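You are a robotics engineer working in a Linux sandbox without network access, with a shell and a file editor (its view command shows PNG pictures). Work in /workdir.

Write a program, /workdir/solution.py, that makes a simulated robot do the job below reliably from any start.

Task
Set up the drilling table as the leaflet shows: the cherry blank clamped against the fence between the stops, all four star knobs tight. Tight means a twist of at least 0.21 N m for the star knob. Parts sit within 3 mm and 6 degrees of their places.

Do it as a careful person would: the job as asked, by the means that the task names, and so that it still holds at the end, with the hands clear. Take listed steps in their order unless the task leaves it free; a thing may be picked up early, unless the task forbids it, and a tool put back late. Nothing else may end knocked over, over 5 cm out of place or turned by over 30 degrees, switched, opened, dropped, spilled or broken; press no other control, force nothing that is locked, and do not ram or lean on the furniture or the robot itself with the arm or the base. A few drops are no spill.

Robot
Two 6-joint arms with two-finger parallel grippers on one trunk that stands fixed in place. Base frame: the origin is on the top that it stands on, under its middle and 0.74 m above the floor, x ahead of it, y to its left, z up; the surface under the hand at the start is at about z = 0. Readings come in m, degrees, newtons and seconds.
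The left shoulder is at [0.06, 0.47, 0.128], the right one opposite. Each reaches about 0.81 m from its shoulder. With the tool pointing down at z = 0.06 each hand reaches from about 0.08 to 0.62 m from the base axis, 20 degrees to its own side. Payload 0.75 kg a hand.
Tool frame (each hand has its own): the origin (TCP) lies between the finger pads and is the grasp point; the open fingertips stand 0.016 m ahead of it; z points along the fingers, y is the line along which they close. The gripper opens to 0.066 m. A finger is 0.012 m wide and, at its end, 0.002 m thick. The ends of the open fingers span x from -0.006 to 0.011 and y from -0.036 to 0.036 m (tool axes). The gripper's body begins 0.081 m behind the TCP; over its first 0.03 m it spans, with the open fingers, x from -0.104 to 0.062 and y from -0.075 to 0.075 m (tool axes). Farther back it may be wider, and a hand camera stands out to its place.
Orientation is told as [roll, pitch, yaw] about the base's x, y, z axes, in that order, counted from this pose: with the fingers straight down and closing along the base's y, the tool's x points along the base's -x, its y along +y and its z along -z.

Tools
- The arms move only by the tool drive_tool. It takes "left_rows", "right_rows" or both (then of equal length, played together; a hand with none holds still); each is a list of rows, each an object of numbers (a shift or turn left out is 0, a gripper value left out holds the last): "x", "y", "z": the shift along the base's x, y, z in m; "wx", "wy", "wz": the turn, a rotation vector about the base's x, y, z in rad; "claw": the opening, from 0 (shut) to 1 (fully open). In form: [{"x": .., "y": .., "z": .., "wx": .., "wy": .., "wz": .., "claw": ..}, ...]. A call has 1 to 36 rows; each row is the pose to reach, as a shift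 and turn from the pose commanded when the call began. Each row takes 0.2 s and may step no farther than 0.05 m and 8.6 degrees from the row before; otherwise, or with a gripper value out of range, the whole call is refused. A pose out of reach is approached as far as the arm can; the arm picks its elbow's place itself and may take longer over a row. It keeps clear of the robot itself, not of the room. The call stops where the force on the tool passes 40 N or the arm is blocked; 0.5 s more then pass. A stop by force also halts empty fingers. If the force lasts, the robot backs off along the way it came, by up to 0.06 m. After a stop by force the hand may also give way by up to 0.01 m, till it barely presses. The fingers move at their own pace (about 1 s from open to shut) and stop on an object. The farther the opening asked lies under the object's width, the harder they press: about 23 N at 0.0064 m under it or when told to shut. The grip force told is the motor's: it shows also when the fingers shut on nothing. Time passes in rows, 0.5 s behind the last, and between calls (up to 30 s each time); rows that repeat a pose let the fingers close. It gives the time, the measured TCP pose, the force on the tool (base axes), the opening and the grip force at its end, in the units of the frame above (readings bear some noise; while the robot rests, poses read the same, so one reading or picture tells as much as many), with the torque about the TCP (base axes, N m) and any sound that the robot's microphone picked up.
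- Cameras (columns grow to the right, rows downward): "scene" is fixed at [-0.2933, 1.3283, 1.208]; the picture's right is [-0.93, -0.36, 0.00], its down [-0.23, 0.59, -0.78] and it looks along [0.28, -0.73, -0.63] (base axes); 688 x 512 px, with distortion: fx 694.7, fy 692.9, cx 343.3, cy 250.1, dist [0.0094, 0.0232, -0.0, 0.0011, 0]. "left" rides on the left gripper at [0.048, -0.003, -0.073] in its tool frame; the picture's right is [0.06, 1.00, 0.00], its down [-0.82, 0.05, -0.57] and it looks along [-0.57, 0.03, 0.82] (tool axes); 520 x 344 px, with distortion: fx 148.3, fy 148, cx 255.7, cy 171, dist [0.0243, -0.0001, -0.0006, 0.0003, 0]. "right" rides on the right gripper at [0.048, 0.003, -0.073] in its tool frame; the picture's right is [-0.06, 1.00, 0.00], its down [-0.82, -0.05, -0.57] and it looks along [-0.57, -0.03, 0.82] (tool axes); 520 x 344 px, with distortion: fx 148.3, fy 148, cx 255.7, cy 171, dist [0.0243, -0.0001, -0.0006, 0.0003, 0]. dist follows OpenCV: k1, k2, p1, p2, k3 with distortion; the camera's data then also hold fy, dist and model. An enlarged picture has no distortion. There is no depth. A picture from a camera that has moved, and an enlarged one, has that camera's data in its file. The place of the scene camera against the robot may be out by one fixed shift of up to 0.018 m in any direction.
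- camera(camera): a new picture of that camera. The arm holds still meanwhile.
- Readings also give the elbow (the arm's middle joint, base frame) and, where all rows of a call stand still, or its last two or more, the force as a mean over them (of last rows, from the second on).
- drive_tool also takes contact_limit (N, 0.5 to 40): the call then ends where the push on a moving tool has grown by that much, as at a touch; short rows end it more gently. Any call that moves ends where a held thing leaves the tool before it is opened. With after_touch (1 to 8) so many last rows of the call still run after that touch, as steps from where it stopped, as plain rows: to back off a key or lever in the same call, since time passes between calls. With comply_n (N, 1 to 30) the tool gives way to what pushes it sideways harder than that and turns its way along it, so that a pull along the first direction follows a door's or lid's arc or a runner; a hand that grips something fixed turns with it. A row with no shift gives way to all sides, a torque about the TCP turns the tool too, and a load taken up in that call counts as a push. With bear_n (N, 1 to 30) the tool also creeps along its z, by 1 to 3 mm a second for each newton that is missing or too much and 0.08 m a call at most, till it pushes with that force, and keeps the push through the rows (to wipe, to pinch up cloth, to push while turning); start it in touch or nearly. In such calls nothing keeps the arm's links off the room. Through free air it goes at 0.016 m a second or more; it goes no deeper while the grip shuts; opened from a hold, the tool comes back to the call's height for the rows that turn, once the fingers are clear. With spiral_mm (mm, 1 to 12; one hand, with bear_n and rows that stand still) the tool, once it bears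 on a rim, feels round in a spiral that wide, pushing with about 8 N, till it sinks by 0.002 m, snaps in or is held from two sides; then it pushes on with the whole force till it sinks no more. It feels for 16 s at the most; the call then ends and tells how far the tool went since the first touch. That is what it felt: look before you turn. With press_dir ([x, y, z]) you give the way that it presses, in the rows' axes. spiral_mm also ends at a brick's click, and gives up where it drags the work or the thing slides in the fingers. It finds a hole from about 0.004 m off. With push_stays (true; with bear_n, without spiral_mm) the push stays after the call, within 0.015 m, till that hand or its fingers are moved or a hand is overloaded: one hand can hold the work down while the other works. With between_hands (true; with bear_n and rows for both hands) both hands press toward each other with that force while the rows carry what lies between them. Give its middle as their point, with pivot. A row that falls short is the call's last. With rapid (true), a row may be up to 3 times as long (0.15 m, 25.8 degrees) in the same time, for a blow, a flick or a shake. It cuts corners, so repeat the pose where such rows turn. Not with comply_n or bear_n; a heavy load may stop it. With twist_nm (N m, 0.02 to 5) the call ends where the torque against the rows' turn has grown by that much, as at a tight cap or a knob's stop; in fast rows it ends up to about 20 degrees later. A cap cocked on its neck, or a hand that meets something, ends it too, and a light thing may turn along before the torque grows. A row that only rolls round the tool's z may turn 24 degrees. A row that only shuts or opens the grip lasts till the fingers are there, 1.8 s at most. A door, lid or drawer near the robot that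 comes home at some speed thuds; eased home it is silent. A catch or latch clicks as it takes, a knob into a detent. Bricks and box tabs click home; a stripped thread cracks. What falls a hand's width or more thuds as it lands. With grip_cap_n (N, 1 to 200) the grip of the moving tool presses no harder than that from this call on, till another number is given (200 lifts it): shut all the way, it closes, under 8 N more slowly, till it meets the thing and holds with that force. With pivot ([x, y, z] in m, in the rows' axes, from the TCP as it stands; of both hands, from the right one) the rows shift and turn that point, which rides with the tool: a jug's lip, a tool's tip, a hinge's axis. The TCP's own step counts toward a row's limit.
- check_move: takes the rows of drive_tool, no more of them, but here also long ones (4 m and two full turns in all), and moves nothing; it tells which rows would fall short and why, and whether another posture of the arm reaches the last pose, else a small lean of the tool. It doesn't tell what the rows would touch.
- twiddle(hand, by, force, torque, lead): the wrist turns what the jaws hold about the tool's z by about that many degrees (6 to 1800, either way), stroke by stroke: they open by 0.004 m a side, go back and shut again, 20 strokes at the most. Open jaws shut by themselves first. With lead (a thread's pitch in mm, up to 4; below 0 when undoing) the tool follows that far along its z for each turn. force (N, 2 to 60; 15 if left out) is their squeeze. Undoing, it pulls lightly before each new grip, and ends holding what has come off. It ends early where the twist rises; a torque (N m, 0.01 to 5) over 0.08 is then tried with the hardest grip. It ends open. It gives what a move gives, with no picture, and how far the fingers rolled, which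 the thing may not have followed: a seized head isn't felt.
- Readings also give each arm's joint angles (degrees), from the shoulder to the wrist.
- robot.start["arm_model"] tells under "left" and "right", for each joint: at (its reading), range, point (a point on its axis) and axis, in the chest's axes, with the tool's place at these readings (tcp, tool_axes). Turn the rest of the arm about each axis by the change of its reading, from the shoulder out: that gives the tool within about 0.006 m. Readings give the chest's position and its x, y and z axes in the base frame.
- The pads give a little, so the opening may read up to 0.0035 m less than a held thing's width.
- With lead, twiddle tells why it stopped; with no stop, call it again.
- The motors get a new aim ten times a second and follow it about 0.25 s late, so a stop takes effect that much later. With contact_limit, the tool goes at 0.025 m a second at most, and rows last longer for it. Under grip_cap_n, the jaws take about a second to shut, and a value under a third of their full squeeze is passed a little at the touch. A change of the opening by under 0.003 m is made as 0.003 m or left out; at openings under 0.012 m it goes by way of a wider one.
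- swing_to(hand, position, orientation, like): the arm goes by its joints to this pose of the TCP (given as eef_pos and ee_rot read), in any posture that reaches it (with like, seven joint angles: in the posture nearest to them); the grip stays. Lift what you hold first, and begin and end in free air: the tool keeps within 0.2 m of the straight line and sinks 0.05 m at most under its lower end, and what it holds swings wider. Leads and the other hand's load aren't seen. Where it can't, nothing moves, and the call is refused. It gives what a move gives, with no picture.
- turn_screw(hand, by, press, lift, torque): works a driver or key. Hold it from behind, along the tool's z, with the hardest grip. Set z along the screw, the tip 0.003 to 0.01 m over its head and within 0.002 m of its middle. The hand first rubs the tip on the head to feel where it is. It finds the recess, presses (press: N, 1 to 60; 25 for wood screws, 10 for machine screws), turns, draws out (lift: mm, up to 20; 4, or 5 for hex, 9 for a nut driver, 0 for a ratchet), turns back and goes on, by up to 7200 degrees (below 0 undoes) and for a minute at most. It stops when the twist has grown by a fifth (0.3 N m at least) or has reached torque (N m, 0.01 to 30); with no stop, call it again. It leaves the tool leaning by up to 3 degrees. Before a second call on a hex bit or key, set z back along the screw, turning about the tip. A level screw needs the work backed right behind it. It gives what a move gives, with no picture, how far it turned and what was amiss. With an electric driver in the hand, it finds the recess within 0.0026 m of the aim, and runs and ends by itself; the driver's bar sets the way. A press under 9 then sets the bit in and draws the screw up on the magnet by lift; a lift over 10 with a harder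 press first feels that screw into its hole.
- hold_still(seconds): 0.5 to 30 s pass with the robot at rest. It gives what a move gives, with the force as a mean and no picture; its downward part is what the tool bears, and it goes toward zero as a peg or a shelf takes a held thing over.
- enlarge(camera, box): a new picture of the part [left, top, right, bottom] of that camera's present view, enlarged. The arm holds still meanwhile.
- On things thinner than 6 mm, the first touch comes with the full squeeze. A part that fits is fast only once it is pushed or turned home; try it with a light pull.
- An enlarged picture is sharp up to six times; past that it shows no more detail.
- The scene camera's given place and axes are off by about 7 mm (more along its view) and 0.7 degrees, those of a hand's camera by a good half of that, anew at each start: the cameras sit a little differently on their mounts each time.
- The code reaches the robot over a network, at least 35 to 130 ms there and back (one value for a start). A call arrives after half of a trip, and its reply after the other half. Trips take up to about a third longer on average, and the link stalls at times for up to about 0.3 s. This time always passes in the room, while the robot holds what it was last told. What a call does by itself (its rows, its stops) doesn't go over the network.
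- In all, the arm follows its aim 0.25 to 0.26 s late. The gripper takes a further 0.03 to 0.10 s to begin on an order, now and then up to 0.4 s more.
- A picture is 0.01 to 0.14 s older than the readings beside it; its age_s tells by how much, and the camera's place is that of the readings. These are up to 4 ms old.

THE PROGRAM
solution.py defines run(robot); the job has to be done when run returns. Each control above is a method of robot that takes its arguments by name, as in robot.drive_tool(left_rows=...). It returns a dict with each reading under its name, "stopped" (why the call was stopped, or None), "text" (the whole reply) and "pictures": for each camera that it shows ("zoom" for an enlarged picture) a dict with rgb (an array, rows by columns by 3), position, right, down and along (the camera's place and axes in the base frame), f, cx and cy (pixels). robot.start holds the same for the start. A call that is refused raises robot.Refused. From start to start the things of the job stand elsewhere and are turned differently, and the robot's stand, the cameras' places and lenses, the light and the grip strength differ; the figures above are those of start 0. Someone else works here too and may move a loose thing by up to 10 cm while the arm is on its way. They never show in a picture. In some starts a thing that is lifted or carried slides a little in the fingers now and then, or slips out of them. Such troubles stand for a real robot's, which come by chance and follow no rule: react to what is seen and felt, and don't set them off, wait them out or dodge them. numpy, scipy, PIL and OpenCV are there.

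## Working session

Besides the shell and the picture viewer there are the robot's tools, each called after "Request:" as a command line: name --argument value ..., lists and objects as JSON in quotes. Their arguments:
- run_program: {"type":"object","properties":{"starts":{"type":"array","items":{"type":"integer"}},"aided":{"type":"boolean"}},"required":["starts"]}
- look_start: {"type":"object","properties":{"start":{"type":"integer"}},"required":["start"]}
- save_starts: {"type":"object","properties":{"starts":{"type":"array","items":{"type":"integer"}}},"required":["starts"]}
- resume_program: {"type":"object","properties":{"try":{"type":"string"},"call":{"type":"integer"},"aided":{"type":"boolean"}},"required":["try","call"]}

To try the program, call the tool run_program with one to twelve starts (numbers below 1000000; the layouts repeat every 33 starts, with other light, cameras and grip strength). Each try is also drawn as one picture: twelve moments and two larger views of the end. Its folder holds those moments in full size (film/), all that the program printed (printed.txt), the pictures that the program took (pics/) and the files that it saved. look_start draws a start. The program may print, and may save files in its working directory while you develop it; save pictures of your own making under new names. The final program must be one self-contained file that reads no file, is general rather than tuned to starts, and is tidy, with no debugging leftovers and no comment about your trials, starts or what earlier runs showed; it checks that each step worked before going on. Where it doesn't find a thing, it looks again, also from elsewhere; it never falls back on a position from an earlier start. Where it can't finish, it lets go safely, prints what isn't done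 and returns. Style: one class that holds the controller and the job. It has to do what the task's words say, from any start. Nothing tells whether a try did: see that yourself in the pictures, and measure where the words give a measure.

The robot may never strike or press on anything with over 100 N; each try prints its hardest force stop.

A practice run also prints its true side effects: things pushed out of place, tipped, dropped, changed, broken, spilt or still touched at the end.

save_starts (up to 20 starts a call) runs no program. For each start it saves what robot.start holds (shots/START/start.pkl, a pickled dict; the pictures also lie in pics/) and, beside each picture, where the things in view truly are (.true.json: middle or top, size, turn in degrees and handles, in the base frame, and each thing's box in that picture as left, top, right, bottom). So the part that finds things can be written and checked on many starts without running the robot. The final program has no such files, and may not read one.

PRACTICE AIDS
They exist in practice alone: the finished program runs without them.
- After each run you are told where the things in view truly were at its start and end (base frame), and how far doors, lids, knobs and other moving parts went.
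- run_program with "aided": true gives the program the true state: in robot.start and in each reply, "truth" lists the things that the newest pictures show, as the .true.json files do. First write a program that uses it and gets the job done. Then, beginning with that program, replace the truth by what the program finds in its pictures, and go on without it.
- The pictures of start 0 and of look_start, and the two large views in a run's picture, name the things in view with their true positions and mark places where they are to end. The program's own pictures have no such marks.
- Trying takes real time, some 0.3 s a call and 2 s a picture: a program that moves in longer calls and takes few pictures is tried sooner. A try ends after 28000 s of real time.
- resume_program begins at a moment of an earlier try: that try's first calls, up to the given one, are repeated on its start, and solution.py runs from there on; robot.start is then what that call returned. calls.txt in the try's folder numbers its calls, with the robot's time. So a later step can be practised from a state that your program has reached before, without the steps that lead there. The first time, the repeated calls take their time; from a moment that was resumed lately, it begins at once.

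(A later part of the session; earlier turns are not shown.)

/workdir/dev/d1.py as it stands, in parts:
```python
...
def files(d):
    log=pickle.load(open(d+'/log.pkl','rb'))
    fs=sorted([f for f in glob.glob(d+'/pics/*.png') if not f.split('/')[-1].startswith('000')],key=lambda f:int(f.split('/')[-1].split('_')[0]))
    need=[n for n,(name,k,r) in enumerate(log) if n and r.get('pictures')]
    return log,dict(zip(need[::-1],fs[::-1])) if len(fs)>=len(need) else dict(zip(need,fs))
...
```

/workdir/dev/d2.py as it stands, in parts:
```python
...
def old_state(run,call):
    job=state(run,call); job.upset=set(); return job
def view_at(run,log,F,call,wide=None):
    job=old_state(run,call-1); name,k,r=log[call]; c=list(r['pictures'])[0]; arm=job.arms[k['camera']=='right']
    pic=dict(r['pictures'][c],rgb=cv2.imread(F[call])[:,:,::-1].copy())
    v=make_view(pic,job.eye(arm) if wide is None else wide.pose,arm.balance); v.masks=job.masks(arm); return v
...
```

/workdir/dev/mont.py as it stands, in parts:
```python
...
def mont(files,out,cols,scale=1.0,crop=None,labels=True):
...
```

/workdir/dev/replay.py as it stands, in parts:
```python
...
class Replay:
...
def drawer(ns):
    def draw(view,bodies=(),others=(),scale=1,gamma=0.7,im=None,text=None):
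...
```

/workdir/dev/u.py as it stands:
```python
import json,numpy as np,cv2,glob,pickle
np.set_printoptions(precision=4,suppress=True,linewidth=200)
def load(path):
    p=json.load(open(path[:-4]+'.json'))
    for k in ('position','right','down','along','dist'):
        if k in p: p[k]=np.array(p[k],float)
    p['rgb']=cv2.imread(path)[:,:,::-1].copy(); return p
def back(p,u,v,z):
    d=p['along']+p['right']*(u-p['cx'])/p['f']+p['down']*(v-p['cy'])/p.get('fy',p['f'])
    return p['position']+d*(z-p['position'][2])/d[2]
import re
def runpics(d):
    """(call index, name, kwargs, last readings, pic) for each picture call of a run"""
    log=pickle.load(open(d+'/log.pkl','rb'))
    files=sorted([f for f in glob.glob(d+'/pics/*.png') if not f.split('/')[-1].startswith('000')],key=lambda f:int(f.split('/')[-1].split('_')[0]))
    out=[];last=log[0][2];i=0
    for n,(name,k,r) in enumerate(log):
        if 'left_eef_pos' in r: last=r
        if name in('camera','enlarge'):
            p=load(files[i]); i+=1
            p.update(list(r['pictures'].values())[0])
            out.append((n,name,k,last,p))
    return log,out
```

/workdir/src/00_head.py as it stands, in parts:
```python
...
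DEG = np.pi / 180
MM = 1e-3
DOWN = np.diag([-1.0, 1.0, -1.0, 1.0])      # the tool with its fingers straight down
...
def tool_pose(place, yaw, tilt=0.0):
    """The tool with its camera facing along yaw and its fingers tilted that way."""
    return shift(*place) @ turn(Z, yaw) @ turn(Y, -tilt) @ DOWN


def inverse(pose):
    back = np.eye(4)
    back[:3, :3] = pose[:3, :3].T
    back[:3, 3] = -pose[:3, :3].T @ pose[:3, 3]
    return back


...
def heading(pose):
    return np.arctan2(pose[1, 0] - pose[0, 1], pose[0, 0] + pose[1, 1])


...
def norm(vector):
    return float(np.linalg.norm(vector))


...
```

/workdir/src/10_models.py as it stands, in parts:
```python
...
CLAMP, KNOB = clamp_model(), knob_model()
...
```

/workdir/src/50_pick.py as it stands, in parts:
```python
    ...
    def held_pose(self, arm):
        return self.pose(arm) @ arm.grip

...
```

```bash
cd /workdir; cat dev/d2.py; echo ------; cat dev/x10.py; echo ------; cat dev/x8.py; echo -----; cat dev/harness.py; echo -----; cat dev/trace.py; echo ----; cat dev/fake.py; ls runs; df -h /workdir | tail -1
```

```text
# offline test of the recognition of toppled parts on the drop runs
import sys; sys.path.insert(0,'/workdir/dev')
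from st import *
from d1 import files
from mont import mont
from replay import drawer
import time
NAMES={'maple fence':FENCE,'cherry rail blank':BLANK,'stop block':STOP,'hold-down arm':CLAMP,'backer insert':INSERT,'walnut riser':RISER,'star knob':KNOB}
def old_state(run,call):
    job=state(run,call); job.upset=set(); return job
def view_at(run,log,F,call,wide=None):
    job=old_state(run,call-1); name,k,r=log[call]; c=list(r['pictures'])[0]; arm=job.arms[k['camera']=='right']
    pic=dict(r['pictures'][c],rgb=cv2.imread(F[call])[:,:,::-1].copy())
    v=make_view(pic,job.eye(arm) if wide is None else wide.pose,arm.balance); v.masks=job.masks(arm); return v
def truth(log,n0):
    things={}
    for _,_,r in log[n0:]:
        tr=r.get('truth') or []
        for t in (tr if isinstance(tr,list) else [x for v in tr.values() for x in v]):
            if t['name'] in NAMES and not any(norm(np.subtract(t['centre'],c))<.004 for _,c in things): things[t['name'],tuple(t['centre'])]=t
    return list(things.values())
def load(run):
    d='/workdir/runs/'+run; log,F=files(d); L=open(d+'/trace.txt',errors='ignore').read().split('\n')
    n0,n1=[int(l.split()[1]) for l in L if l.startswith(('SURVEY','CLOSE'))]
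    return log,F,n0,n1,[int(l.split()[1]) for l in L if l.startswith('VIEW')]
if __name__=='__main__':
  for run in sys.argv[1:]:
    log,F,n0,n1,closes=load(run)
    views=[view_at(run,log,F,n) for n in range(n0+1,n1+1) if log[n][0]=='camera']
    job=old_state(run,n1); job.parts=[p for p in job.parts if p.fitted]; T_=truth(log,n0+2)
    for v in views: hide(v,v.masks+job.things())
    for model,number in KIT:
        if model is RACK: continue
        t=time.time(); S=job.sightings(views,model,model.lyings,number+4,[]); kept=[]
        for p in S:
            if stands_free(model,p,[(model,q) for q in kept]): kept.append(p)
        s=''
        for tt in T_:
            if NAMES[tt['name']] is model:
                ds=[norm((carry(p,model.middle)-tt['centre'])[:2]) for p in kept]; i=int(np.argmin(ds)) if ds else -1
                s+=' [%d/%d '%(tt['tilt'],tt['centre'][2]*1000)+('#%d d%.0f tilt %.0f]'%(i,ds[i]/MM,lean(kept[i])/DEG) if ds and ds[i]<.03 else 'MISSED %s]'%tt['centre'])
        print(run[9:],model.name,len(kept),'%.0fs'%(time.time()-t),s,flush=True)
------
def experiment(robot):
    job=DrillingTableJob(robot); instrument(job,robot)
    job.prepare(); rng=np.random.default_rng(int(abs(job.table[1,3])*1e7)); used=[]
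    loose=[p for p in job.parts if not p.fitted]
    order=sorted(loose,key=lambda p:(p.model is not FENCE,p.model is not BLANK,rng.random()))
    for part in order:
        takes=[t for t in job.options(part.model,alike(part.model,part.pose),45*MM,part)]
        takes=[t for t in takes if rng.random()<.35 and t.cost<12]+takes
        take=next((t for t in takes[:30] if job.can_take(t.arm,t.tool,t.grip.lift,t.grip.opening)),None)
        if take is None or not job.pick(Record(part=part,take=take)): continue
        arm=take.arm; best=None
        for _ in range(60):
            b=-arm.side*rng.uniform(-10,95)*DEG; r=rng.uniform(.25,.52); xy=carry(flat(*arm.shoulder[:2],b),(r,0,0))[:2]
            if norm(xy)<.2 or xy[0]>job.table[0,3]+.1 and abs(xy[1])<.3: continue
            d=min([norm(xy-u) for u in used]+[norm(xy-p.pose[:2,3])-p.model.radius+.03 for p in job.parts if p is not part])
            if best is None or d>best[0]: best=(d,xy,b)
        tool=job.pose(arm); b0=np.arctan2(*(tool[:2,3]-arm.shoulder[:2])[::-1])
        goal=turn(Z,best[2]-b0+rng.uniform(-.3,.3))@tool; goal[:2,3]=best[1]
        goal=aloft(arm,goal,hand_points(arm.opening,arm.grip,part.model))
        path=job.route(arm,goal)
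        if path is None: job.put_back(arm); continue
        while len(path)>3 and np.abs(path[-1]-path[-2]).max()<1e-3: path.pop()
        job.send(arm,lead(arm,path[:-3] or path)[:-5]); job.send(arm,lead(arm,path[-3:])[1:-4],FULL_OPENING)
        arm.held=None; used.append(best[1]); job.parts.remove(part)
        T('DROPPED',len(robot.log)-1,part.model.name,best[1].round(3))
    T('SURVEY',len(robot.log)-1)
    for arm in sorted(job.arms,key=lambda a:a is not job.busy): job.survey_views(arm)
    T('CLOSE',len(robot.log)-1)
    things={}
    for _,_,r in robot.log[::-1][:40][::-1]:
        tr=r.get('truth') or []
        for t in (tr if isinstance(tr,list) else [x for v in tr.values() for x in v]): things[t['name'],tuple(t['centre'])]=t
    seen=[]
    for t in sorted(things.values(),key=lambda t:t['centre'][1]*(1 if job.busy is job.arms[1] else -1)):
        if 'drilling' in t['name'] or any(norm(np.subtract(t['centre'],s))<.01 for s in seen): continue
        seen.append(t['centre']); T('TRUTH',t)
        c=np.array(t['centre']); arm=job.arms[int(c[1]<0)]; o=c[:2]-arm.shoulder[:2]; b=np.arctan2(o[1],o[0])
        if t.get('tilt',0)==0: continue
        for yaw in (0.,):
            if job.travel(arm,tool_pose(carry(flat(*arm.shoulder[:2],b),(np.clip(norm(o)-.03,.2,.52),0,c[2]+.075)),b+yaw,5*DEG),opening=FULL_OPENING):
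                job.views_of(arm,KNOB,shift(*c)@np.diag([2,2,2,1.])); T('VIEW',len(robot.log)-1,t['name'],c)
------
def experiment(robot):
    job=DrillingTableJob(robot); instrument(job,robot)
    job.work()
-----


# ---- development harness
import pickle, time, traceback, io, base64, zlib
def _models(): return {k:v for k,v in globals().items() if isinstance(v,Record) and hasattr(v,'solids')}
def snap(job):
    ids={id(v):k for k,v in dict(_models(),Record=Record).items()}; f=io.BytesIO(); p=pickle.Pickler(f); p.persistent_id=lambda o:ids.get(id(o))
    p.dump({k:v for k,v in vars(job).items() if k not in ('robot','readings','quiet') and not callable(v)}); return f.getvalue()
def restore(robot):
    job=object.__new__(DrillingTableJob); u=pickle.Unpickler(io.BytesIO(zlib.decompress(base64.b64decode(STATE)))); u.persistent_load=dict(_models(),Record=Record).get
    vars(job).update(u.load()); job.robot=robot; job.readings=robot.start; return job
class Spy:
    def __init__(s, robot):
        s.robot=robot; s.Refused=robot.Refused; s.start=robot.start; s.log=[('start',{},s.strip(robot.start))]; s.job=None; s.snaps={}
    def strip(s,r):
        r=dict(r); r['pictures']={k:{a:b for a,b in v.items() if a!='rgb'} for k,v in r.get('pictures',{}).items()}; return r
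    def __getattr__(s,name):
        f=getattr(s.robot,name)
        def g(**k):
            if s.job: s.snaps[len(s.log)-1]=snap(s.job)
            try: r=f(**k)
            except s.Refused as e:
                s.log.append((name,k,{'refused':str(e)})); raise
            s.log.append((name,k,s.strip(r))); return r
        return g
    def save(s):
        if s.job: s.snaps[len(s.log)-1]=snap(s.job)
        pickle.dump(s.log,open('log.pkl','wb')); open('snaps.z','wb').write(zlib.compress(pickle.dumps(s.snaps)))
def run(robot):
    spy=Spy(robot); t=time.process_time()
    try: experiment(spy)
    except Exception as e: print(type(e).__name__,e) if isinstance(e,Unfinished) else traceback.print_exc()
    finally: spy.save(); print('cpu %.0f calls %d'%(time.process_time()-t,len(spy.log)))
-----
OUT=open('trace.txt','w')
def T(*a): print(*a,file=OUT,flush=True)
def v6(g): return ' '.join('%.1f'%x for x in np.asarray(g)/np.r_[[MM]*3,[DEG]*3])
def instrument(job,spy):
    spy.job=job
    g=globals(); m0=g['match']; depth=[0]
    def match(views,bodies,frame,doubt,others=(),*a,**k):
        f=m0(views,bodies,frame,doubt,others,*a,**k)
        if not getattr(job,'quiet',0): T(' '*depth[0]+'m',len(spy.log)-1,getattr(bodies[0][0],'name','fingers'),'%.2f'%f.share,f.count,v6(to_vector(inverse(frame)@f.move@frame)))
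        return f
    g['match']=match; i0=g['identify']; last=[None]
    def identify(*a,**k): last[0]=i0(*a,**k); return last[0]
    g['identify']=identify
    def wrap_(name,quiet=False,post=None):
        if not hasattr(job,name): return
        f=getattr(job,name)
        def w(*a,**k):
            n=len(spy.log); job.quiet=getattr(job,'quiet',0)+quiet; depth[0]+=1
            try: r=f(*a,**k)
            finally: job.quiet-=quiet; depth[0]-=1
            if not job.quiet: T(' '*depth[0]+name,'%d-%d'%(n,len(spy.log)-1),post(r,*a,**k) if post else r if isinstance(r,(bool,np.bool_,type(None))) else '..')
            return r
        setattr(job,name,w)
    s0=job.send
    def send(arm,*a,**k):
        r=s0(arm,*a,**k); R=job.readings
        if R['stopped'] or R.get('heard') or not r: T(' '*depth[0]+'EVENT',len(spy.log)-1,arm.name,R['stopped'],R.get('heard'),[k for k in R if 'reach' in k],'held',arm.held and arm.held.model.name,v6(to_vector(job.pose(arm)))[:20])
        return r
    job.send=send
    def tb(p): return v6(to_vector(inverse(job.table)@p))
    def mv(r,arm,goal,*a,**k):
        R=job.readings; goal=goal[-1] if isinstance(goal,list) else goal
        return '%s %s z%.1f err %s F %s'%(r,arm.name[0],goal[2,3]/MM,v6(gap(goal,job.pose(arm))),np.round(R[arm.name+'_force']).astype(int).tolist())
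    def pl(r,seat,*a):
        if r is None: return 'none'
        t=r.take.tool
        return '%s cost %.1f %s at %s slant %.0f via %s'%(seat.model.name,r.cost,r.take.arm.name,(t[:3,3]/MM).round().tolist(),np.degrees(np.arccos(-t[2,2]*0.999999)),None if r.via is None else (r.via[:3,3]/MM).round().tolist())
    for n in ('find_fingers','find_table','calibrate','park'): wrap_(n,True)
    wrap_('survey',True,lambda r,*a,**k:[p.model.name.split()[-1] for p in job.parts if not p.fitted])
    wrap_('examine',True,lambda r,arm,p,*a,**k:'%s %s %.2f %s'%(r,p.model.name,last[0].share,tb(p.pose)))
    wrap_('follow',post=mv); wrap_('travel',post=mv); wrap_('plan',post=pl)
    wrap_('claw',post=lambda r,arm,o:'%.1f -> %.1f %s N'%(o/MM,arm.opening/MM,job.readings[arm.name+'_finger_force']))
    wrap_('check_grip',post=lambda r,arm,*a,**k:'%s %s'%(r,tb(job.held_pose(arm))))
    wrap_('lower',post=lambda r,arm,goal,level:'%s level %.1f miss %s'%(r,level/MM,v6(gap(goal,job.held_pose(arm)))))
    wrap_('twist',post=lambda r,arm,axis,angle,stride,tq:'%s %.0f by %.1f tq %.2f now %.1f M %s op %.1f'%(r,angle/DEG,stride/DEG,tq,heading(job.pose(arm)@DOWN)/DEG,job.readings[arm.name+'_moment'],arm.opening/MM))
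    wrap_('choose_stroke',post=lambda r,*a:r and '%s cost %.1f swing %.0f slant %.0f'%(r.arm.name,r.cost,r.swing/DEG,np.degrees(np.arccos(-r.tool[2,2]*0.999999))))
    wrap_('install',post=lambda r,seat:'INSTALLED %s %s'%(r.model.name,tb(r.pose)))
    for n in ('pick','approach','sink','feel','let_go','put_back','deliver','screw','push','slide_home','look_over','lies_home'): wrap_(n)
    wrap_('allows',post=lambda r,arm,path,o:'%s %s'%(r,v6(to_vector(true_pose(arm,path[-1])))))
----
import sys,glob,pickle,os,time,zlib
os.chdir('/tmp')
ns={'__name__':'x'}; exec(compile(''.join(open(f).read() for f in sorted(glob.glob('/workdir/src/*.py'))+['/workdir/dev/harness.py','/workdir/dev/trace.py']),'src','exec'),ns); globals().update({k:v for k,v in ns.items() if k!='__name__'})
NAMES={'maple fence':FENCE,'cherry rail blank':BLANK,'stop block':STOP,'hold-down arm':CLAMP,'backer insert':INSERT,'walnut riser':RISER,'star knob':KNOB}
class Fake:
    class Refused(Exception): pass
    def __init__(s,n):
        s.start=pickle.load(open(f'/workdir/shots/{n}/start.pkl','rb')); s.cmd={h:read_pose(s.start,h) for h in('left','right')}; s.op={'left':.066,'right':.066}; s.t=0; s.turned=0; s.calls=0; s.q={}
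    def reply(s,stopped=None):
        r={'stopped':stopped,'pictures':{}}
        for a in s.job.arms:
            h=a.name; q=backward(a,s.cmd[h],s.q.get(h,a.joints))
            if q is None: q=a.joints
            q=q-play(a,q)[0]; q=backward(a,s.cmd[h],q) if False else q; p=forward(a,q)[0]
            r[h+'_eef_pos']=p[:3,3]; r[h+'_ee_rot']=Rotation.from_matrix((p@DOWN)[:3,:3]).as_euler('xyz',degrees=True); j=np.zeros(7); j[MOVING]=q/DEG
            r[h+'_joint angles']=j; r[h+'_grip_width']=s.op[h]; r[h+'_force']=r[h+'_moment']=[0,0,0]; r[h+'_finger_force']=0
        return r
    def check_move(s,**k):
        h='left' if 'left_rows' in k else 'right'; rows=k[h+'_rows']; assert 1<=len(rows)<=36; s.checks=getattr(s,'checks',0)+1
        for row in rows:
            p=moved(s.cmd[h],np.array([row[a] for a in('x','y','z','wx','wy','wz')]))
            for d,r in ((0,.12),(.06,.14)):
                q=carry(p,-d*Z)
                if q[2]<.16 and np.linalg.norm(POSTS[1:]-q[:2],axis=1).min()<r: return {h+' hand would fall short':1}
        return {}
    def drive_tool(s,**k):
        h='left' if 'left_rows' in k else 'right'; rows=k[h+'_rows']; assert 1<=len(rows)<=36; prev=c0=s.cmd[h]; s.t+=.2*len(rows)+.5; s.calls+=1
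        for row in rows:
            p=moved(c0,np.array([row[a] for a in('x','y','z','wx','wy','wz')])); g=gap(prev,p); assert norm(g[:3])<=.05 and norm(g[3:])<=8.6*DEG,(g,); prev=p
            a=s.job.arms[h=='right']; q=backward(a,p,s.q.get(h,a.joints)); s.q[h]=s.q.get(h,a.joints) if q is None else q
            if 'twist_nm' in k:
                s.turned+=abs(g[5])/DEG
                if s.turned>2218: s.cmd[h]=p; s.turned=0 if k['twist_nm']>.2 else s.turned; return s.reply('torque')
        s.cmd[h]=p
        if 'claw' in row: s.op[h]=row['claw']*.066 or s.width; s.t+=.8*(len(rows)==1)
        return s.reply()
def make(n):
    import json
    f=Fake(n); spy=Spy(f); job=DrillingTableJob(spy); f.job=job; job.parts=[]
    ts={}
    for g in glob.glob(f'/workdir/shots/{n}/pics/*.true.json'):
        d=json.load(open(g))
        for t in (d if isinstance(d,list) else d['things']): ts[t['name'],tuple(t['centre'])]=t
    for t in ts.values():
        c=t['centre']; yaw=t['yaw']*DEG
        if t['name']=='drilling table': job.table=flat(c[0],c[1],yaw+np.pi/2)
        elif t['name'] in NAMES:
            m=NAMES[t['name']]; yaw+=np.pi/2*(m in(FENCE,BLANK))
            job.parts.append(Record(model=m,pose=flat(c[0],c[1],yaw)@shift(*-m.middle*(1,1,0)),fitted=False))
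        elif 'leaflet' in t['name']: job.leaflet=[(LEAFLET,flat(c[0],c[1],yaw+np.pi/2)@shift(-.0965))]
    job.picture=lambda arm:None; job.views_of=lambda *a:[None]; job.sight_table=lambda *a:True; job.survey=lambda *a,**k:None
    ns['match']=lambda *a,**k:Record(move=np.eye(4),share=.9,count=100,doubt=np.eye(6))
    ns['identify']=lambda v,m,p,*a:Record(pose=p,share=.9)
    p0=job.pick
    def pick(plan): f.width=plan.take.grip.width; return p0(plan)
    job.pick=pick; s0=job.screw
    def screw(knob,seat): f.width=.032; knob.pose=shift(*seat[:3,3]-knob.pose[:3,3])@knob.pose; return s0(knob,seat)
    job.screw=screw
    instrument(job,spy); spy.job=None; return f,job
if __name__=='__main__':
    for n in map(int,sys.argv[1:]):
        f,job=make(n); t=time.process_time(); n0=len(job.parts)
        job.prepare=lambda:None; job.work(); r=f.checks
        print(n,n0,r,'calls',f.calls,'time %.0f cpu %.0f'%(f.t,time.process_time()-t))
003_start0
004_start0
005_start0
006_start0
007_start0
008_start0
008_start7
008_start9
009_start0
010_start0
010_start7
011_start0
011_start17
011_start5
012_start1
012_start12
012_start13
012_start17
012_start22
012_start3
012_start31
012_start5
012_start7
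013_start17
013_start22
013_start3
013_start31
013_start5
013_start7
014_start0
015_start1
016_start1
017_start1
018_start0
018_start1
018_start5
019_start1
020_start1
021_start1
022_start1
023_start1
024_start1
025_start0
025_start1
025_start12
025_start3
025_start5
025_start7
026_start10
026_start11
026_start12
026_start14
026_start15
026_start2
026_start3
026_start33
026_start4
026_start6
026_start7
026_start8
027_start7
028_start7
029_start17
030_start39
030_start40
030_start42
030_start46
030_start49
030_start50
030_start52
030_start53
030_start54
030_start60
030_start63
030_start64
031_start0
031_start1
031_start10
031_start2
031_start3
031_start4
031_start5
031_start8
/dev/vda        252G  5.2G   76G   7% /
```

```bash
cd /workdir; grep -n -A12 "^def knob_model" dev/src_030/10_models.py; grep -n -A14 "^def grips" dev/src_030/30_arm.py; grep -n "grips" dev/src_030/10_models.py; diff dev/src_030/50_pick.py src/50_pick.py; diff dev/src_030/60_knob.py src/60_knob.py; cat dev/st.py; cat dev/d1.py
```

```text
141:def knob_model():
142-    star = circle(0, 0, 0, 1, 36)[:, :2] * np.tile([19, 17.8, 15.35, 14.35, 15.35, 17.8], 6)[:, None]
143-    lobes = [solid([(x, y, z) for x, y in [(0, 0), *np.roll(star, 3 - 6 * lobe, 0)[:7]] for z in (9.2, 21.2)], GREY)
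144-             for lobe in range(6)]
145-    lines = loop([(x, y, 21.2) for x, y in star]) + loop([(x, y, 9.2) for x, y in star])
146-    return make_model(lobes + [rod(0, 0, 10.3, (0, 9.2), BRASS)], lines, holes=[(0, 0, 21.2, 4.8)], name="star knob",
147-                      symmetry=6, colour=GREY, top=21.2, grips=[(30, 32, 0, 6), (0, 38, 0, 6, 3)])
148-
149-
150-def leaflet_model():
151-    profile = [(0, 0), (193, 0), (147, 265)]
152-    return make_model([solid([(x, y, z) for x, z in profile for y in both(210)], PAPER)],
153-                      loop([(0, -210, 0), (0, 210, 0), (147, 210, 265), (147, -210, 265)]), name="leaflet")
173:def grips(model):
174-    """The ways to hold a part: the tool's pose in the part's frame, and the width between the fingers."""
175-    for yaw, width, x, tip, *extra in model.grips:
176-        depth, opening = (model.top - tip) / 2 * MM, KNOB_OPENING if model is KNOB else min((width + 14) * MM, FULL_OPENING)
177-        for tilt in np.arange(-48, 49, 6) * DEG:
178-            tool = tool_pose((x * MM, 0, tip * MM + depth), yaw * DEG, tilt) @ shift(*(depth * Z - PAD))
179-            yield Record(tool=tool, width=width * MM, opening=opening, cost=sum(extra), lift=(22 + model.top - tip) * MM)
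180-
181-
182-def alike(model, pose):
183-    """The poses in which a part looks just the same."""
184-    return [pose @ turn(Z, 2 * np.pi * step / model.symmetry) for step in range(model.symmetry)]
185-
186-
187-def withdrawn(pose, distance):
113:                      grips=[(90, 40, 0, 22)], mass=0.4)
121:                      patches=[(both(38), ys)], grips=[(0, 30, 0, 48)])
130:                      colour=WALNUT, top=30, patches=[(xs, both(19))], grips=[(0, 38, 0, 11), (90, 40, 0, 11)])
138:                      grips=[(0, 22, 33, 4), (180, 22, 33, 4)])
147:                      symmetry=6, colour=GREY, top=21.2, grips=[(30, 32, 0, 6), (0, 38, 0, 6, 3)])
186:INSERT = block_model("backer insert", 27.9, 27.9, 17.8, FIBRE, symmetry=4, grips=[(0, 56, 0, 5)])
187:BLANK = block_model("cherry blank", 27.4, 119.5, 19, CHERRY, symmetry=2, grips=[(90, 55, 0, 5)], mass=0.14)
80,88c80,111
<     def look_over(self, part):
<         """Measures a part on the table from a good viewpoint, if need be with the other arm too."""
<         for arm in sorted(self.arms, key=lambda arm: arm is not self.busy):
<             outward = part.pose[:2, 3] - arm.shoulder[:2]
<             bearing = np.arctan2(outward[1], outward[0])
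<             place = carry(flat(*arm.shoulder[:2], bearing), (min(norm(outward) - 0.1, 0.52), 0, 0.135))
<             if self.travel(arm, tool_pose(place, bearing / 2, 10 * DEG), opening=FULL_OPENING) and self.examine(arm, part):
<                 return True
<         return False
---
>     def recognise(self, arm, part):
>         """Finds from close by how a part lies that may have fallen over; tells whether it is there."""
>         model, others, ground = part.model, self.things(part), self.ground()
>         views = self.views_of(arm, model, part.pose)
>         hide(views[0], views[0].masks + others)
>         middle, reach = carry(part.pose, model.middle), int(model.radius / CELL) + 24
>         cell = ((middle - ground[0, 0]) / CELL).astype(int)
>         ground = ground[max(cell[0] - reach, 0):cell[0] + reach, max(cell[1] - reach, 0):cell[1] + reach]
>         poses = [pose for lying in model.lyings for _, pose in spot(views[:1], model, lying, ground, others, 2)
>                  if norm((carry(pose, model.middle) - middle)[:2]) < 15 * MM + model.radius / 2]
>         fits = [identify(views, model, pose, doubt_of((4, 4, spread), (spread, spread, 6)), others)
>                 for pose in [part.pose] + poses for spread in (2, 9)]
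>         fit = max(fits, key=lambda each: each.share)
>         if fit.share > 0.55:
>             part.pose = fit.pose
>         return fit.share > 0.55
> 
>     def look_over(self, part, look):
>         """Looks at a part from above, if need be from several sides; tells whether that found it."""
>         middle, points = carry(part.pose, part.model.middle), hand_points(FULL_OPENING)
>         others, stations = self.things() + [(STAND, np.eye(4))], []
>         for arm in self.arms:
>             bearing = np.arctan2(*(middle - arm.shoulder)[1::-1])
>             for yaw in bearing + np.array([0, -60, 60]) * DEG:
>                 ways = []
>                 for back, tilt, height in product((0.03, 0.08), (5, 25, -20), (0.075, 0.1, 0.13)):
>                     tool = tool_pose(carry(flat(*middle[:2], yaw, middle[2]), (-back, 0, height)), yaw, tilt * DEG)
>                     if clearance(carry(tool, points), others) > 15 * MM:
>                         ways.append((effort(arm, tool, 0, points, others) + 40 * (height + back) + 2 * (arm is not self.busy), arm, tool))
>                 stations += sorted(ways, key=lambda way: way[0])[:1]
>         stations = sorted((way for way in stations if way[0] < np.inf), key=lambda way: way[0])
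>         return any(self.travel(arm, tool, opening=FULL_OPENING) and look(arm, part) for _, arm, tool in stations[:2])
122c122
<                 self.look_over(blank)
---
>                 self.look_over(blank, self.examine)
178c178
<         if self.look_over(blank) and not self.lies_home(blank):
---
>         if self.look_over(blank, self.examine) and not self.lies_home(blank):
185c185
<         if not (self.look_over(blank) and self.lies_home(blank)):
---
>         if not (self.look_over(blank, self.examine) and self.lies_home(blank)):
import sys,glob,pickle,os,zlib,base64
os.chdir('/tmp')
ns={'__name__':'x'}; exec(compile(''.join(open(f).read() for f in sorted(glob.glob('/workdir/src/*.py'))+['/workdir/dev/harness.py','/workdir/dev/trace.py']),'src','exec'),ns); globals().update({k:v for k,v in ns.items() if k!='__name__'})
np.set_printoptions(linewidth=200,suppress=True,precision=2)
def state(run,call):
    d='/workdir/runs/'+run; s=pickle.loads(zlib.decompress(open(d+'/snaps.z','rb').read()))[call]
    ns['STATE']=base64.b64encode(zlib.compress(s)); log=pickle.load(open(d+'/log.pkl','rb'))
    return restore(Record(start=log[call][2]))
import sys,glob,os,pickle; sys.path.insert(0,'/workdir/dev')
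from mont import mont
import cv2,numpy as np
def files(d):
    log=pickle.load(open(d+'/log.pkl','rb'))
    fs=sorted([f for f in glob.glob(d+'/pics/*.png') if not f.split('/')[-1].startswith('000')],key=lambda f:int(f.split('/')[-1].split('_')[0]))
    need=[n for n,(name,k,r) in enumerate(log) if n and r.get('pictures')]
    return log,dict(zip(need[::-1],fs[::-1])) if len(fs)>=len(need) else dict(zip(need,fs))
if __name__=='__main__':
    ims=[]
    for d in sorted(glob.glob('/workdir/runs/031_*')):
        log,F=files(d)
        for l in open(d+'/trace.txt',errors='ignore'):
            if l.startswith('VIEW'):
                n=int(l.split()[1]); im=cv2.imread(F[n]); im=(255*(im/255)**.7).astype(np.uint8); im=cv2.resize(im,(520,344))
                cv2.putText(im,d[-2:]+' '+l[5:28],(3,24),0,0.8,(0,255,255),2); ims.append(im)
    print(len(ims)); mont(ims[:42],'/workdir/v/m1.png',6,0.55)
```

```bash
cd /workdir; grep -h "claw" runs/030_start50/trace.txt | grep " 0.0 ->" | awk '{print $5}' | tr '\n' ' ' | cut -c1-900; echo; python3 - <<'E'
import sys; sys.path.insert(0,'/workdir/dev')
from st import *
t=tool_pose((0,0,0),30*DEG); print(t)
print(KNOB.points[:120:4]/MM)
E
```

```text
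54.9 39.8 31.7 31.7 31.7 31.7 31.7 31.7 32.0 31.7 32.0 32.0 32.0 32.0 31.7 31.7 31.7 32.0 31.7 31.7 32.0 31.7 31.7 31.7 32.0 32.0 31.7 32.0 31.7 32.0 31.7 32.0 31.7 31.7 32.0 32.0 32.0 32.0 32.0 31.7 32.0 31.7 32.0 31.7 31.7 32.0 32.0 32.0 32.0 32.0 32.0 31.7 32.2 32.0 29.4 29.4 29.4 54.3 39.5 39.5 39.5 21.3 21.3 21.3 32.0 32.0 32.0 32.0 32.0 32.0 32.0 32.0 32.0 32.0 31.7 32.0 31.7 32.0 30.2 32.0 30.7 32.0 32.0 32.0 32.0 32.0 32.0 32.0 

[[-0.87 -0.5   0.    0.  ]
 [-0.5   0.87  0.    0.  ]
 [ 0.    0.   -1.    0.  ]
 [ 0.    0.    0.    1.  ]]
[[ 18.75   0.52  21.2 ]
 [ 16.37   3.9   21.2 ]
 [ 13.43   6.21  21.2 ]
 [ 11.87   9.42  21.2 ]
 [ 11.48  13.16  21.2 ]
 [  8.93  16.5   21.2 ]
 [  4.8   16.12  21.2 ]
 [  1.33  14.73  21.2 ]
 [ -2.22  14.99  21.2 ]
 [ -5.66  16.53  21.2 ]
 [ -9.82  15.98  21.2 ]
 [-11.56  12.22  21.2 ]
 [-12.09   8.52  21.2 ]
 [-14.09   5.57  21.2 ]
 [-17.14   3.36  21.2 ]
 [-18.75  -0.52  21.2 ]
 [-16.37  -3.9   21.2 ]
 [-13.43  -6.21  21.2 ]
 [-11.87  -9.42  21.2 ]
 [-11.48 -13.16  21.2 ]
 [ -8.93 -16.5   21.2 ]
 [ -4.8  -16.12  21.2 ]
 [ -1.33 -14.73  21.2 ]
 [  2.22 -14.99  21.2 ]
 [  5.66 -16.53  21.2 ]
 [  9.82 -15.98  21.2 ]
 [ 11.56 -12.22  21.2 ]
 [ 12.09  -8.52  21.2 ]
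 [ 14.09  -5.57  21.2 ]
 [ 17.14  -3.36  21.2 ]]
```

```bash
cd /workdir; grep -n -B1 -A6 "plan.*star knob" runs/030_start50/trace.txt | head -40; cat dev/replay.py | head -60; cat dev/mont.py
```

```text
95-  allows 150-150 True 197.9 -297.5 60.1 -86.4 133.1 18.4
96: plan 149-150 star knob cost 7.6 right at [198.0, -297.0, 23.0] slant 24 via None
97-   travel 151-151 True r z60.1 err -1.5 -0.6 -1.2 0.1 0.0 0.4 F [2, 5, -1]
98-   examine 152-153 True star knob 0.72 -205.8 -360.5 1.6 0.5 1.0 96.2
99-   follow 154-154 True r z47.2 err -0.9 -1.8 -0.4 -0.1 -0.1 -0.3 F [0, -3, -2]
100-   follow 155-155 True r z47.2 err 0.8 -0.2 1.1 -0.0 -0.3 -0.3 F [1, -1, 1]
101-   follow 156-156 True r z24.0 err 0.2 0.5 0.3 -0.2 -0.0 0.2 F [1, -2, 0]
102-   claw 157-158 0.0 -> 31.7 32.8 N
--
343-  allows 385-385 True 238.7 -350.4 60.2 -30.8 177.0 -0.2
344: plan 385-385 star knob cost 7.9 right at [239.0, -350.0, 23.0] slant 0 via [235.0, -25.0, 0.0]
345-   travel 386-386 True r z60.2 err 0.1 -0.9 -1.8 -0.0 -0.2 -0.0 F [-5, -2, -2]
346-   examine 387-388 True star knob 0.71 -167.3 -415.2 2.0 1.2 2.2 109.0
347-   follow 389-389 True r z47.0 err 0.6 0.5 -2.0 0.0 -0.1 -0.2 F [0, 1, -2]
348-   follow 390-390 True r z23.8 err -0.5 -0.9 -0.1 -0.0 0.1 -0.1 F [-4, -2, -2]
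349-   claw 391-391 0.0 -> 31.7 33.0 N
350-   follow 392-392 True r z58.8 err -0.5 0.6 0.2 -0.1 -0.0 -0.3 F [3, 3, 0]
--
379-  allows 416-416 True 238.8 -23.4 61.3 86.7 153.2 -7.2
380: plan 415-416 star knob cost 1.7 left at [238.0, -24.0, 24.0] slant 6 via None
381-   travel 417-417 True l z61.3 err 0.2 -0.2 1.7 -0.1 0.1 -0.0 F [1, -2, -1]
382-   examine 418-419 True star knob 0.66 -164.6 -86.6 1.5 0.8 1.9 29.6
383-   follow 420-420 True l z46.9 err -1.1 0.1 -0.8 0.0 0.0 0.0 F [-4, 10, -4]
384-   follow 421-421 True l z23.7 err -0.7 -0.1 0.1 -0.0 0.1 0.1 F [5, -14, 0]
385-   claw 422-422 0.0 -> 32.0 32.3 N
386-   follow 423-423 True l z58.6 err -0.4 -0.0 0.1 -0.2 -0.0 0.0 F [3, -7, 0]
--
915-  allows 871-871 True 261.3 -221.0 60.8 -115.8 131.6 5.6
916: plan 870-871 star knob cost 2.2 right at [262.0, -221.0, 24.0] slant 6 via None
917-   travel 872-872 True r z60.8 err -0.4 0.2 -0.2 0.2 -0.1 0.3 F [-2, 0, -1]
918-   examine 873-874 True star knob 0.63 -139.2 -287.9 1.8 -1.0 2.1 52.8
919-   follow 875-875 True r z47.1 err 1.0 1.0 0.7 0.1 -0.0 -0.0 F [1, 2, 0]
920-   follow 876-876 True r z23.9 err -0.1 0.0 -0.4 0.2 0.1 -0.0 F [-2, -1, -2]
921-   claw 877-877 0.0 -> 32.0 33.4 N
922-   follow 878-878 True r z58.9 err -0.3 -0.9 -2.1 -0.2 0.1 -0.1 F [-3, -4, -5]
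--
1025-  allows 984-984 True 126.4 -306.9 55.9 105.6 -99.8 40.8
1026: plan 983-984 star knob cost 12.5 right at [128.0, -341.0, 19.0] slant 42 via None
1027-   travel 985-985 True r z55.9 err -1.3 -3.0 -2.3 -0.5 0.1 -0.0 F [-2, -6, -1]
1028-   examine 986-987 True star knob 0.67 -272.4 -414.0 1.0 0.8 0.1 64.9
import sys,glob,os; sys.path.insert(0,'/workdir/dev')
from u import *
from mont import mont
import time
class End(BaseException): pass
class Replay:
    class Refused(Exception): pass
    def __init__(s,d):
        s.d=d; s.log0=pickle.load(open(d+'/log.pkl','rb')); s.i=0; s.log=s.log0[:1]
        fs=sorted([f for f in glob.glob(d+'/pics/*.png')],key=lambda f:int(f.split('/')[-1].split('_')[0]))
        s.start=s.log0[0][2]; rest=[f for f in fs if not f.split('/')[-1].startswith('000')]
        need=[n for n,(name,k,r) in enumerate(s.log0) if n and r.get('pictures')]
        s.files=dict(zip(need[::-1],rest[::-1])) if len(rest)>=len(need) else dict(zip(need,rest))
    def __getattr__(s,name):
        def g(**k):
            s.i+=1
            if s.i>=len(s.log0): raise End('log ended')
            n,kk,r=s.log0[s.i]; s.log.append(s.log0[s.i])
            if n!=name: raise End(f'diverged at {s.i}: {name} vs {n}')
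            if 'refused' in r: raise s.Refused(r['refused'])
            if s.i in s.files:
                r=dict(r); c=list(r['pictures'])[0]; r['pictures']={c:dict(r['pictures'][c],rgb=cv2.imread(s.files[s.i])[:,:,::-1].copy())}
            return r
        return g
def load_run(d,current=False):
    ns={'__name__':'prog'}; f='/workdir/solution.py' if current else d+'/solution.py'
    exec(compile(open(f).read(),f,'exec'),ns); return ns
def drawer(ns):
    def draw(view,bodies=(),others=(),scale=1,gamma=0.7,im=None,text=None):
        if im is None: im=cv2.resize((255*np.clip(view.rgb[:,:,::-1]/255,0,1)**gamma).astype(np.uint8),None,fx=scale,fy=scale,interpolation=cv2.INTER_CUBIC)
        if bodies:
            e=ns['visible_edges'](view,bodies,others)
            if len(e.points):
                pl,st=ns['edge_peaks'](view,e,3); v=(st*np.exp(-.5*(pl/.8)**2)).max(1)
                for p,x in zip(e.pixels,v): cv2.circle(im,tuple(int(round(a*16)) for a in (p+.5)*scale-.5),14,(0,255,0) if x>.3 else (0,0,255),-1,cv2.LINE_AA,4)
        if text: cv2.putText(im,text,(3,14),0,0.5,(0,255,255),1)
        return im
    return draw
def matches(d,lo=0,hi=10**9,names=None,current=False):
    """replays a run and draws the best match() of each model at each call between lo and hi"""
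    ns=load_run(d,current); R=Replay(d); draw=drawer(ns); m0=ns['match']; best={}
    def match(views,bodies,frame,doubt,others=(),*a,**k):
        if R.i>hi: raise End('hi')
        f=m0(views,bodies,frame,doubt,others,*a,**k); nm=getattr(bodies[0][0],'name','fingers')
        if R.i>=lo and (names is None or any(n in nm for n in names)) and f.share>best.get((R.i,nm),(-1,))[0]:
            t=f'{R.i} {nm} {f.share:.2f} n{f.count}'
            best[R.i,nm]=(f.share,[draw(v,[(m,f.move@p) for m,p in bodies],others,text=t) for v in views])
        return f
    ns['match']=match
    try: ns['experiment'](R) if 'experiment' in ns else ns['run'](R)
    except (End,ns['Unfinished']) as e: print(e)
    return [im for k in best for im in best[k][1]]
if __name__=='__main__':
    os.chdir('/tmp')
    ims=matches('/workdir/runs/'+sys.argv[1],int(sys.argv[2]),int(sys.argv[3]),sys.argv[4].split(',') if len(sys.argv)>4 else None)
    if ims: mont(ims[:12],'/workdir/v/m1.png',2 if len(ims)<5 else 3 if len(ims)<10 else 4,1.3 if len(ims)<3 else 1.0 if len(ims)<10 else 0.85)
import sys, cv2, numpy as np
def mont(files,out,cols,scale=1.0,crop=None,labels=True):
    ims=[]
    for f in files:
        im=cv2.imread(f) if isinstance(f,str) else f
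        if crop: im=im[crop[1]:crop[3],crop[0]:crop[2]]
        im=cv2.resize(im,None,fx=scale,fy=scale,interpolation=cv2.INTER_CUBIC if scale>1 else cv2.INTER_AREA)
        if labels and isinstance(f,str): cv2.putText(im,f[-30:],(3,12),0,0.4,(0,255,255),1)
        ims.append(im)
    h=max(i.shape[0] for i in ims); w=max(i.shape[1] for i in ims)
    rows=(len(ims)+cols-1)//cols
    M=np.zeros((rows*h,cols*w,3),np.uint8)
    for k,i in enumerate(ims): M[k//cols*h:k//cols*h+i.shape[0],k%cols*w:k%cols*w+i.shape[1]]=i
    cv2.imwrite(out,M)
if __name__=='__main__':
    mont(sys.argv[4:],sys.argv[1],int(sys.argv[2]),float(sys.argv[3]))
```

```bash
cd /workdir; cat > dev/k20.py <<'E'
import sys; sys.path.insert(0,'/workdir/dev')
from d2 import *
run='030_start50'; log,F=files('/workdir/runs/'+run); draw=drawer(ns); ims=[]
for n in (152,153,160,161):
    if n not in F: print(n,log[n][0]); continue
    job=old_state(run,n+1); wide=view_at(run,log,F,n if log[n][0]=='camera' else n-1); v=wide if log[n][0]=='camera' else view_at(run,log,F,n,wide)
    arm=job.arms[1]; 
    p=min([p for p in job.parts if p.model is KNOB],key=lambda p:norm(p.pose[:3,3]-job.pose(arm)[:3,3]))
    pose=job.held_pose(arm) if arm.held else p.pose
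    ims.append(draw(v,[(KNOB,pose)],scale=1.5,text=str(n)))
    print(n,heading(pose@inverse(job.pose(arm)@DOWN))/DEG)
mont(ims,'/workdir/v/m1.png',2,1.0)
E
python3 dev/k20.py
```

```text
152 30.630422417985017
153 30.61271361362567
160 -29.95672710121297
161 -30.23619444778102
```

View /workdir/v/m1.png

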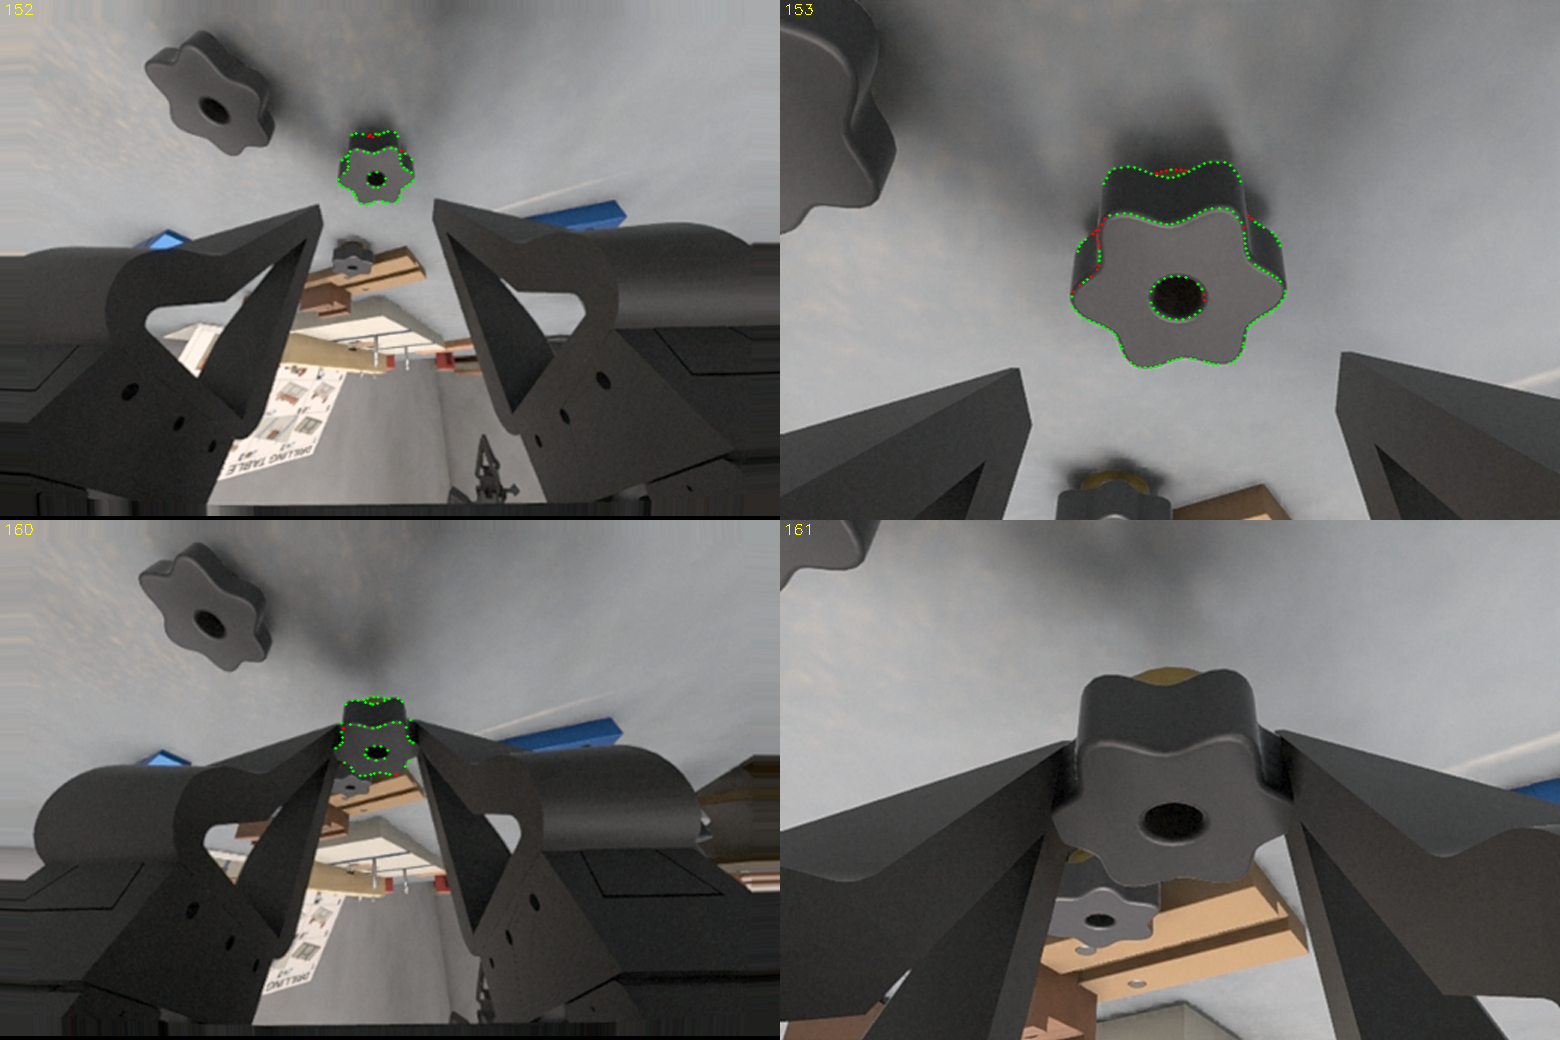

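```bash
cd /workdir; grep -h "TRUTH" runs/031_start*/trace.txt | head -3; cat > dev/d3.py <<'E'
import sys; sys.path.insert(0,'/workdir/dev')
from d2 import *
ims=[]
for d in sorted(glob.glob('/workdir/runs/031_*')):
    log,F=files(d); t=None
    for l in open(d+'/trace.txt',errors='ignore'):
        if l.startswith('TRUTH'): t=eval(l[6:])
        if l.startswith('VIEW') and sys.argv[1] in l:
            n=int(l.split()[1]); im=cv2.imread(F[n]); im=(255*(im/255)**.7).astype(np.uint8); im=cv2.resize(im,(520,344))
            cv2.putText(im,'%s %d t%d z%.0f'%(d[-2:],n,t['tilt'],t['centre'][2]*1e3),(3,24),0,0.8,(0,255,255),2); ims.append(im)
print(len(ims)); mont(ims[:24],'/workdir/v/m1.png',5,0.6)
E
python3 dev/d3.py knob
```

```text
TRUTH {'name': 'backer insert', 'centre': [0.433, 0.472, 0.009], 'size': [0.056, 0.056, 0.018], 'yaw': -72.0, 'tilt': 0, 'foot_top_z': [0.0, 0.018]}
TRUTH {'name': 'stop block', 'centre': [0.296, 0.381, 0.029], 'size': [0.03, 0.076, 0.058], 'yaw': 90.0, 'tilt': 0, 'foot_top_z': [0.0, 0.058]}
TRUTH {'name': 'stop block', 'centre': [0.538, 0.349, 0.029], 'size': [0.03, 0.076, 0.058], 'yaw': 2.0, 'tilt': 0, 'foot_top_z': [0.0, 0.058]}
16
```

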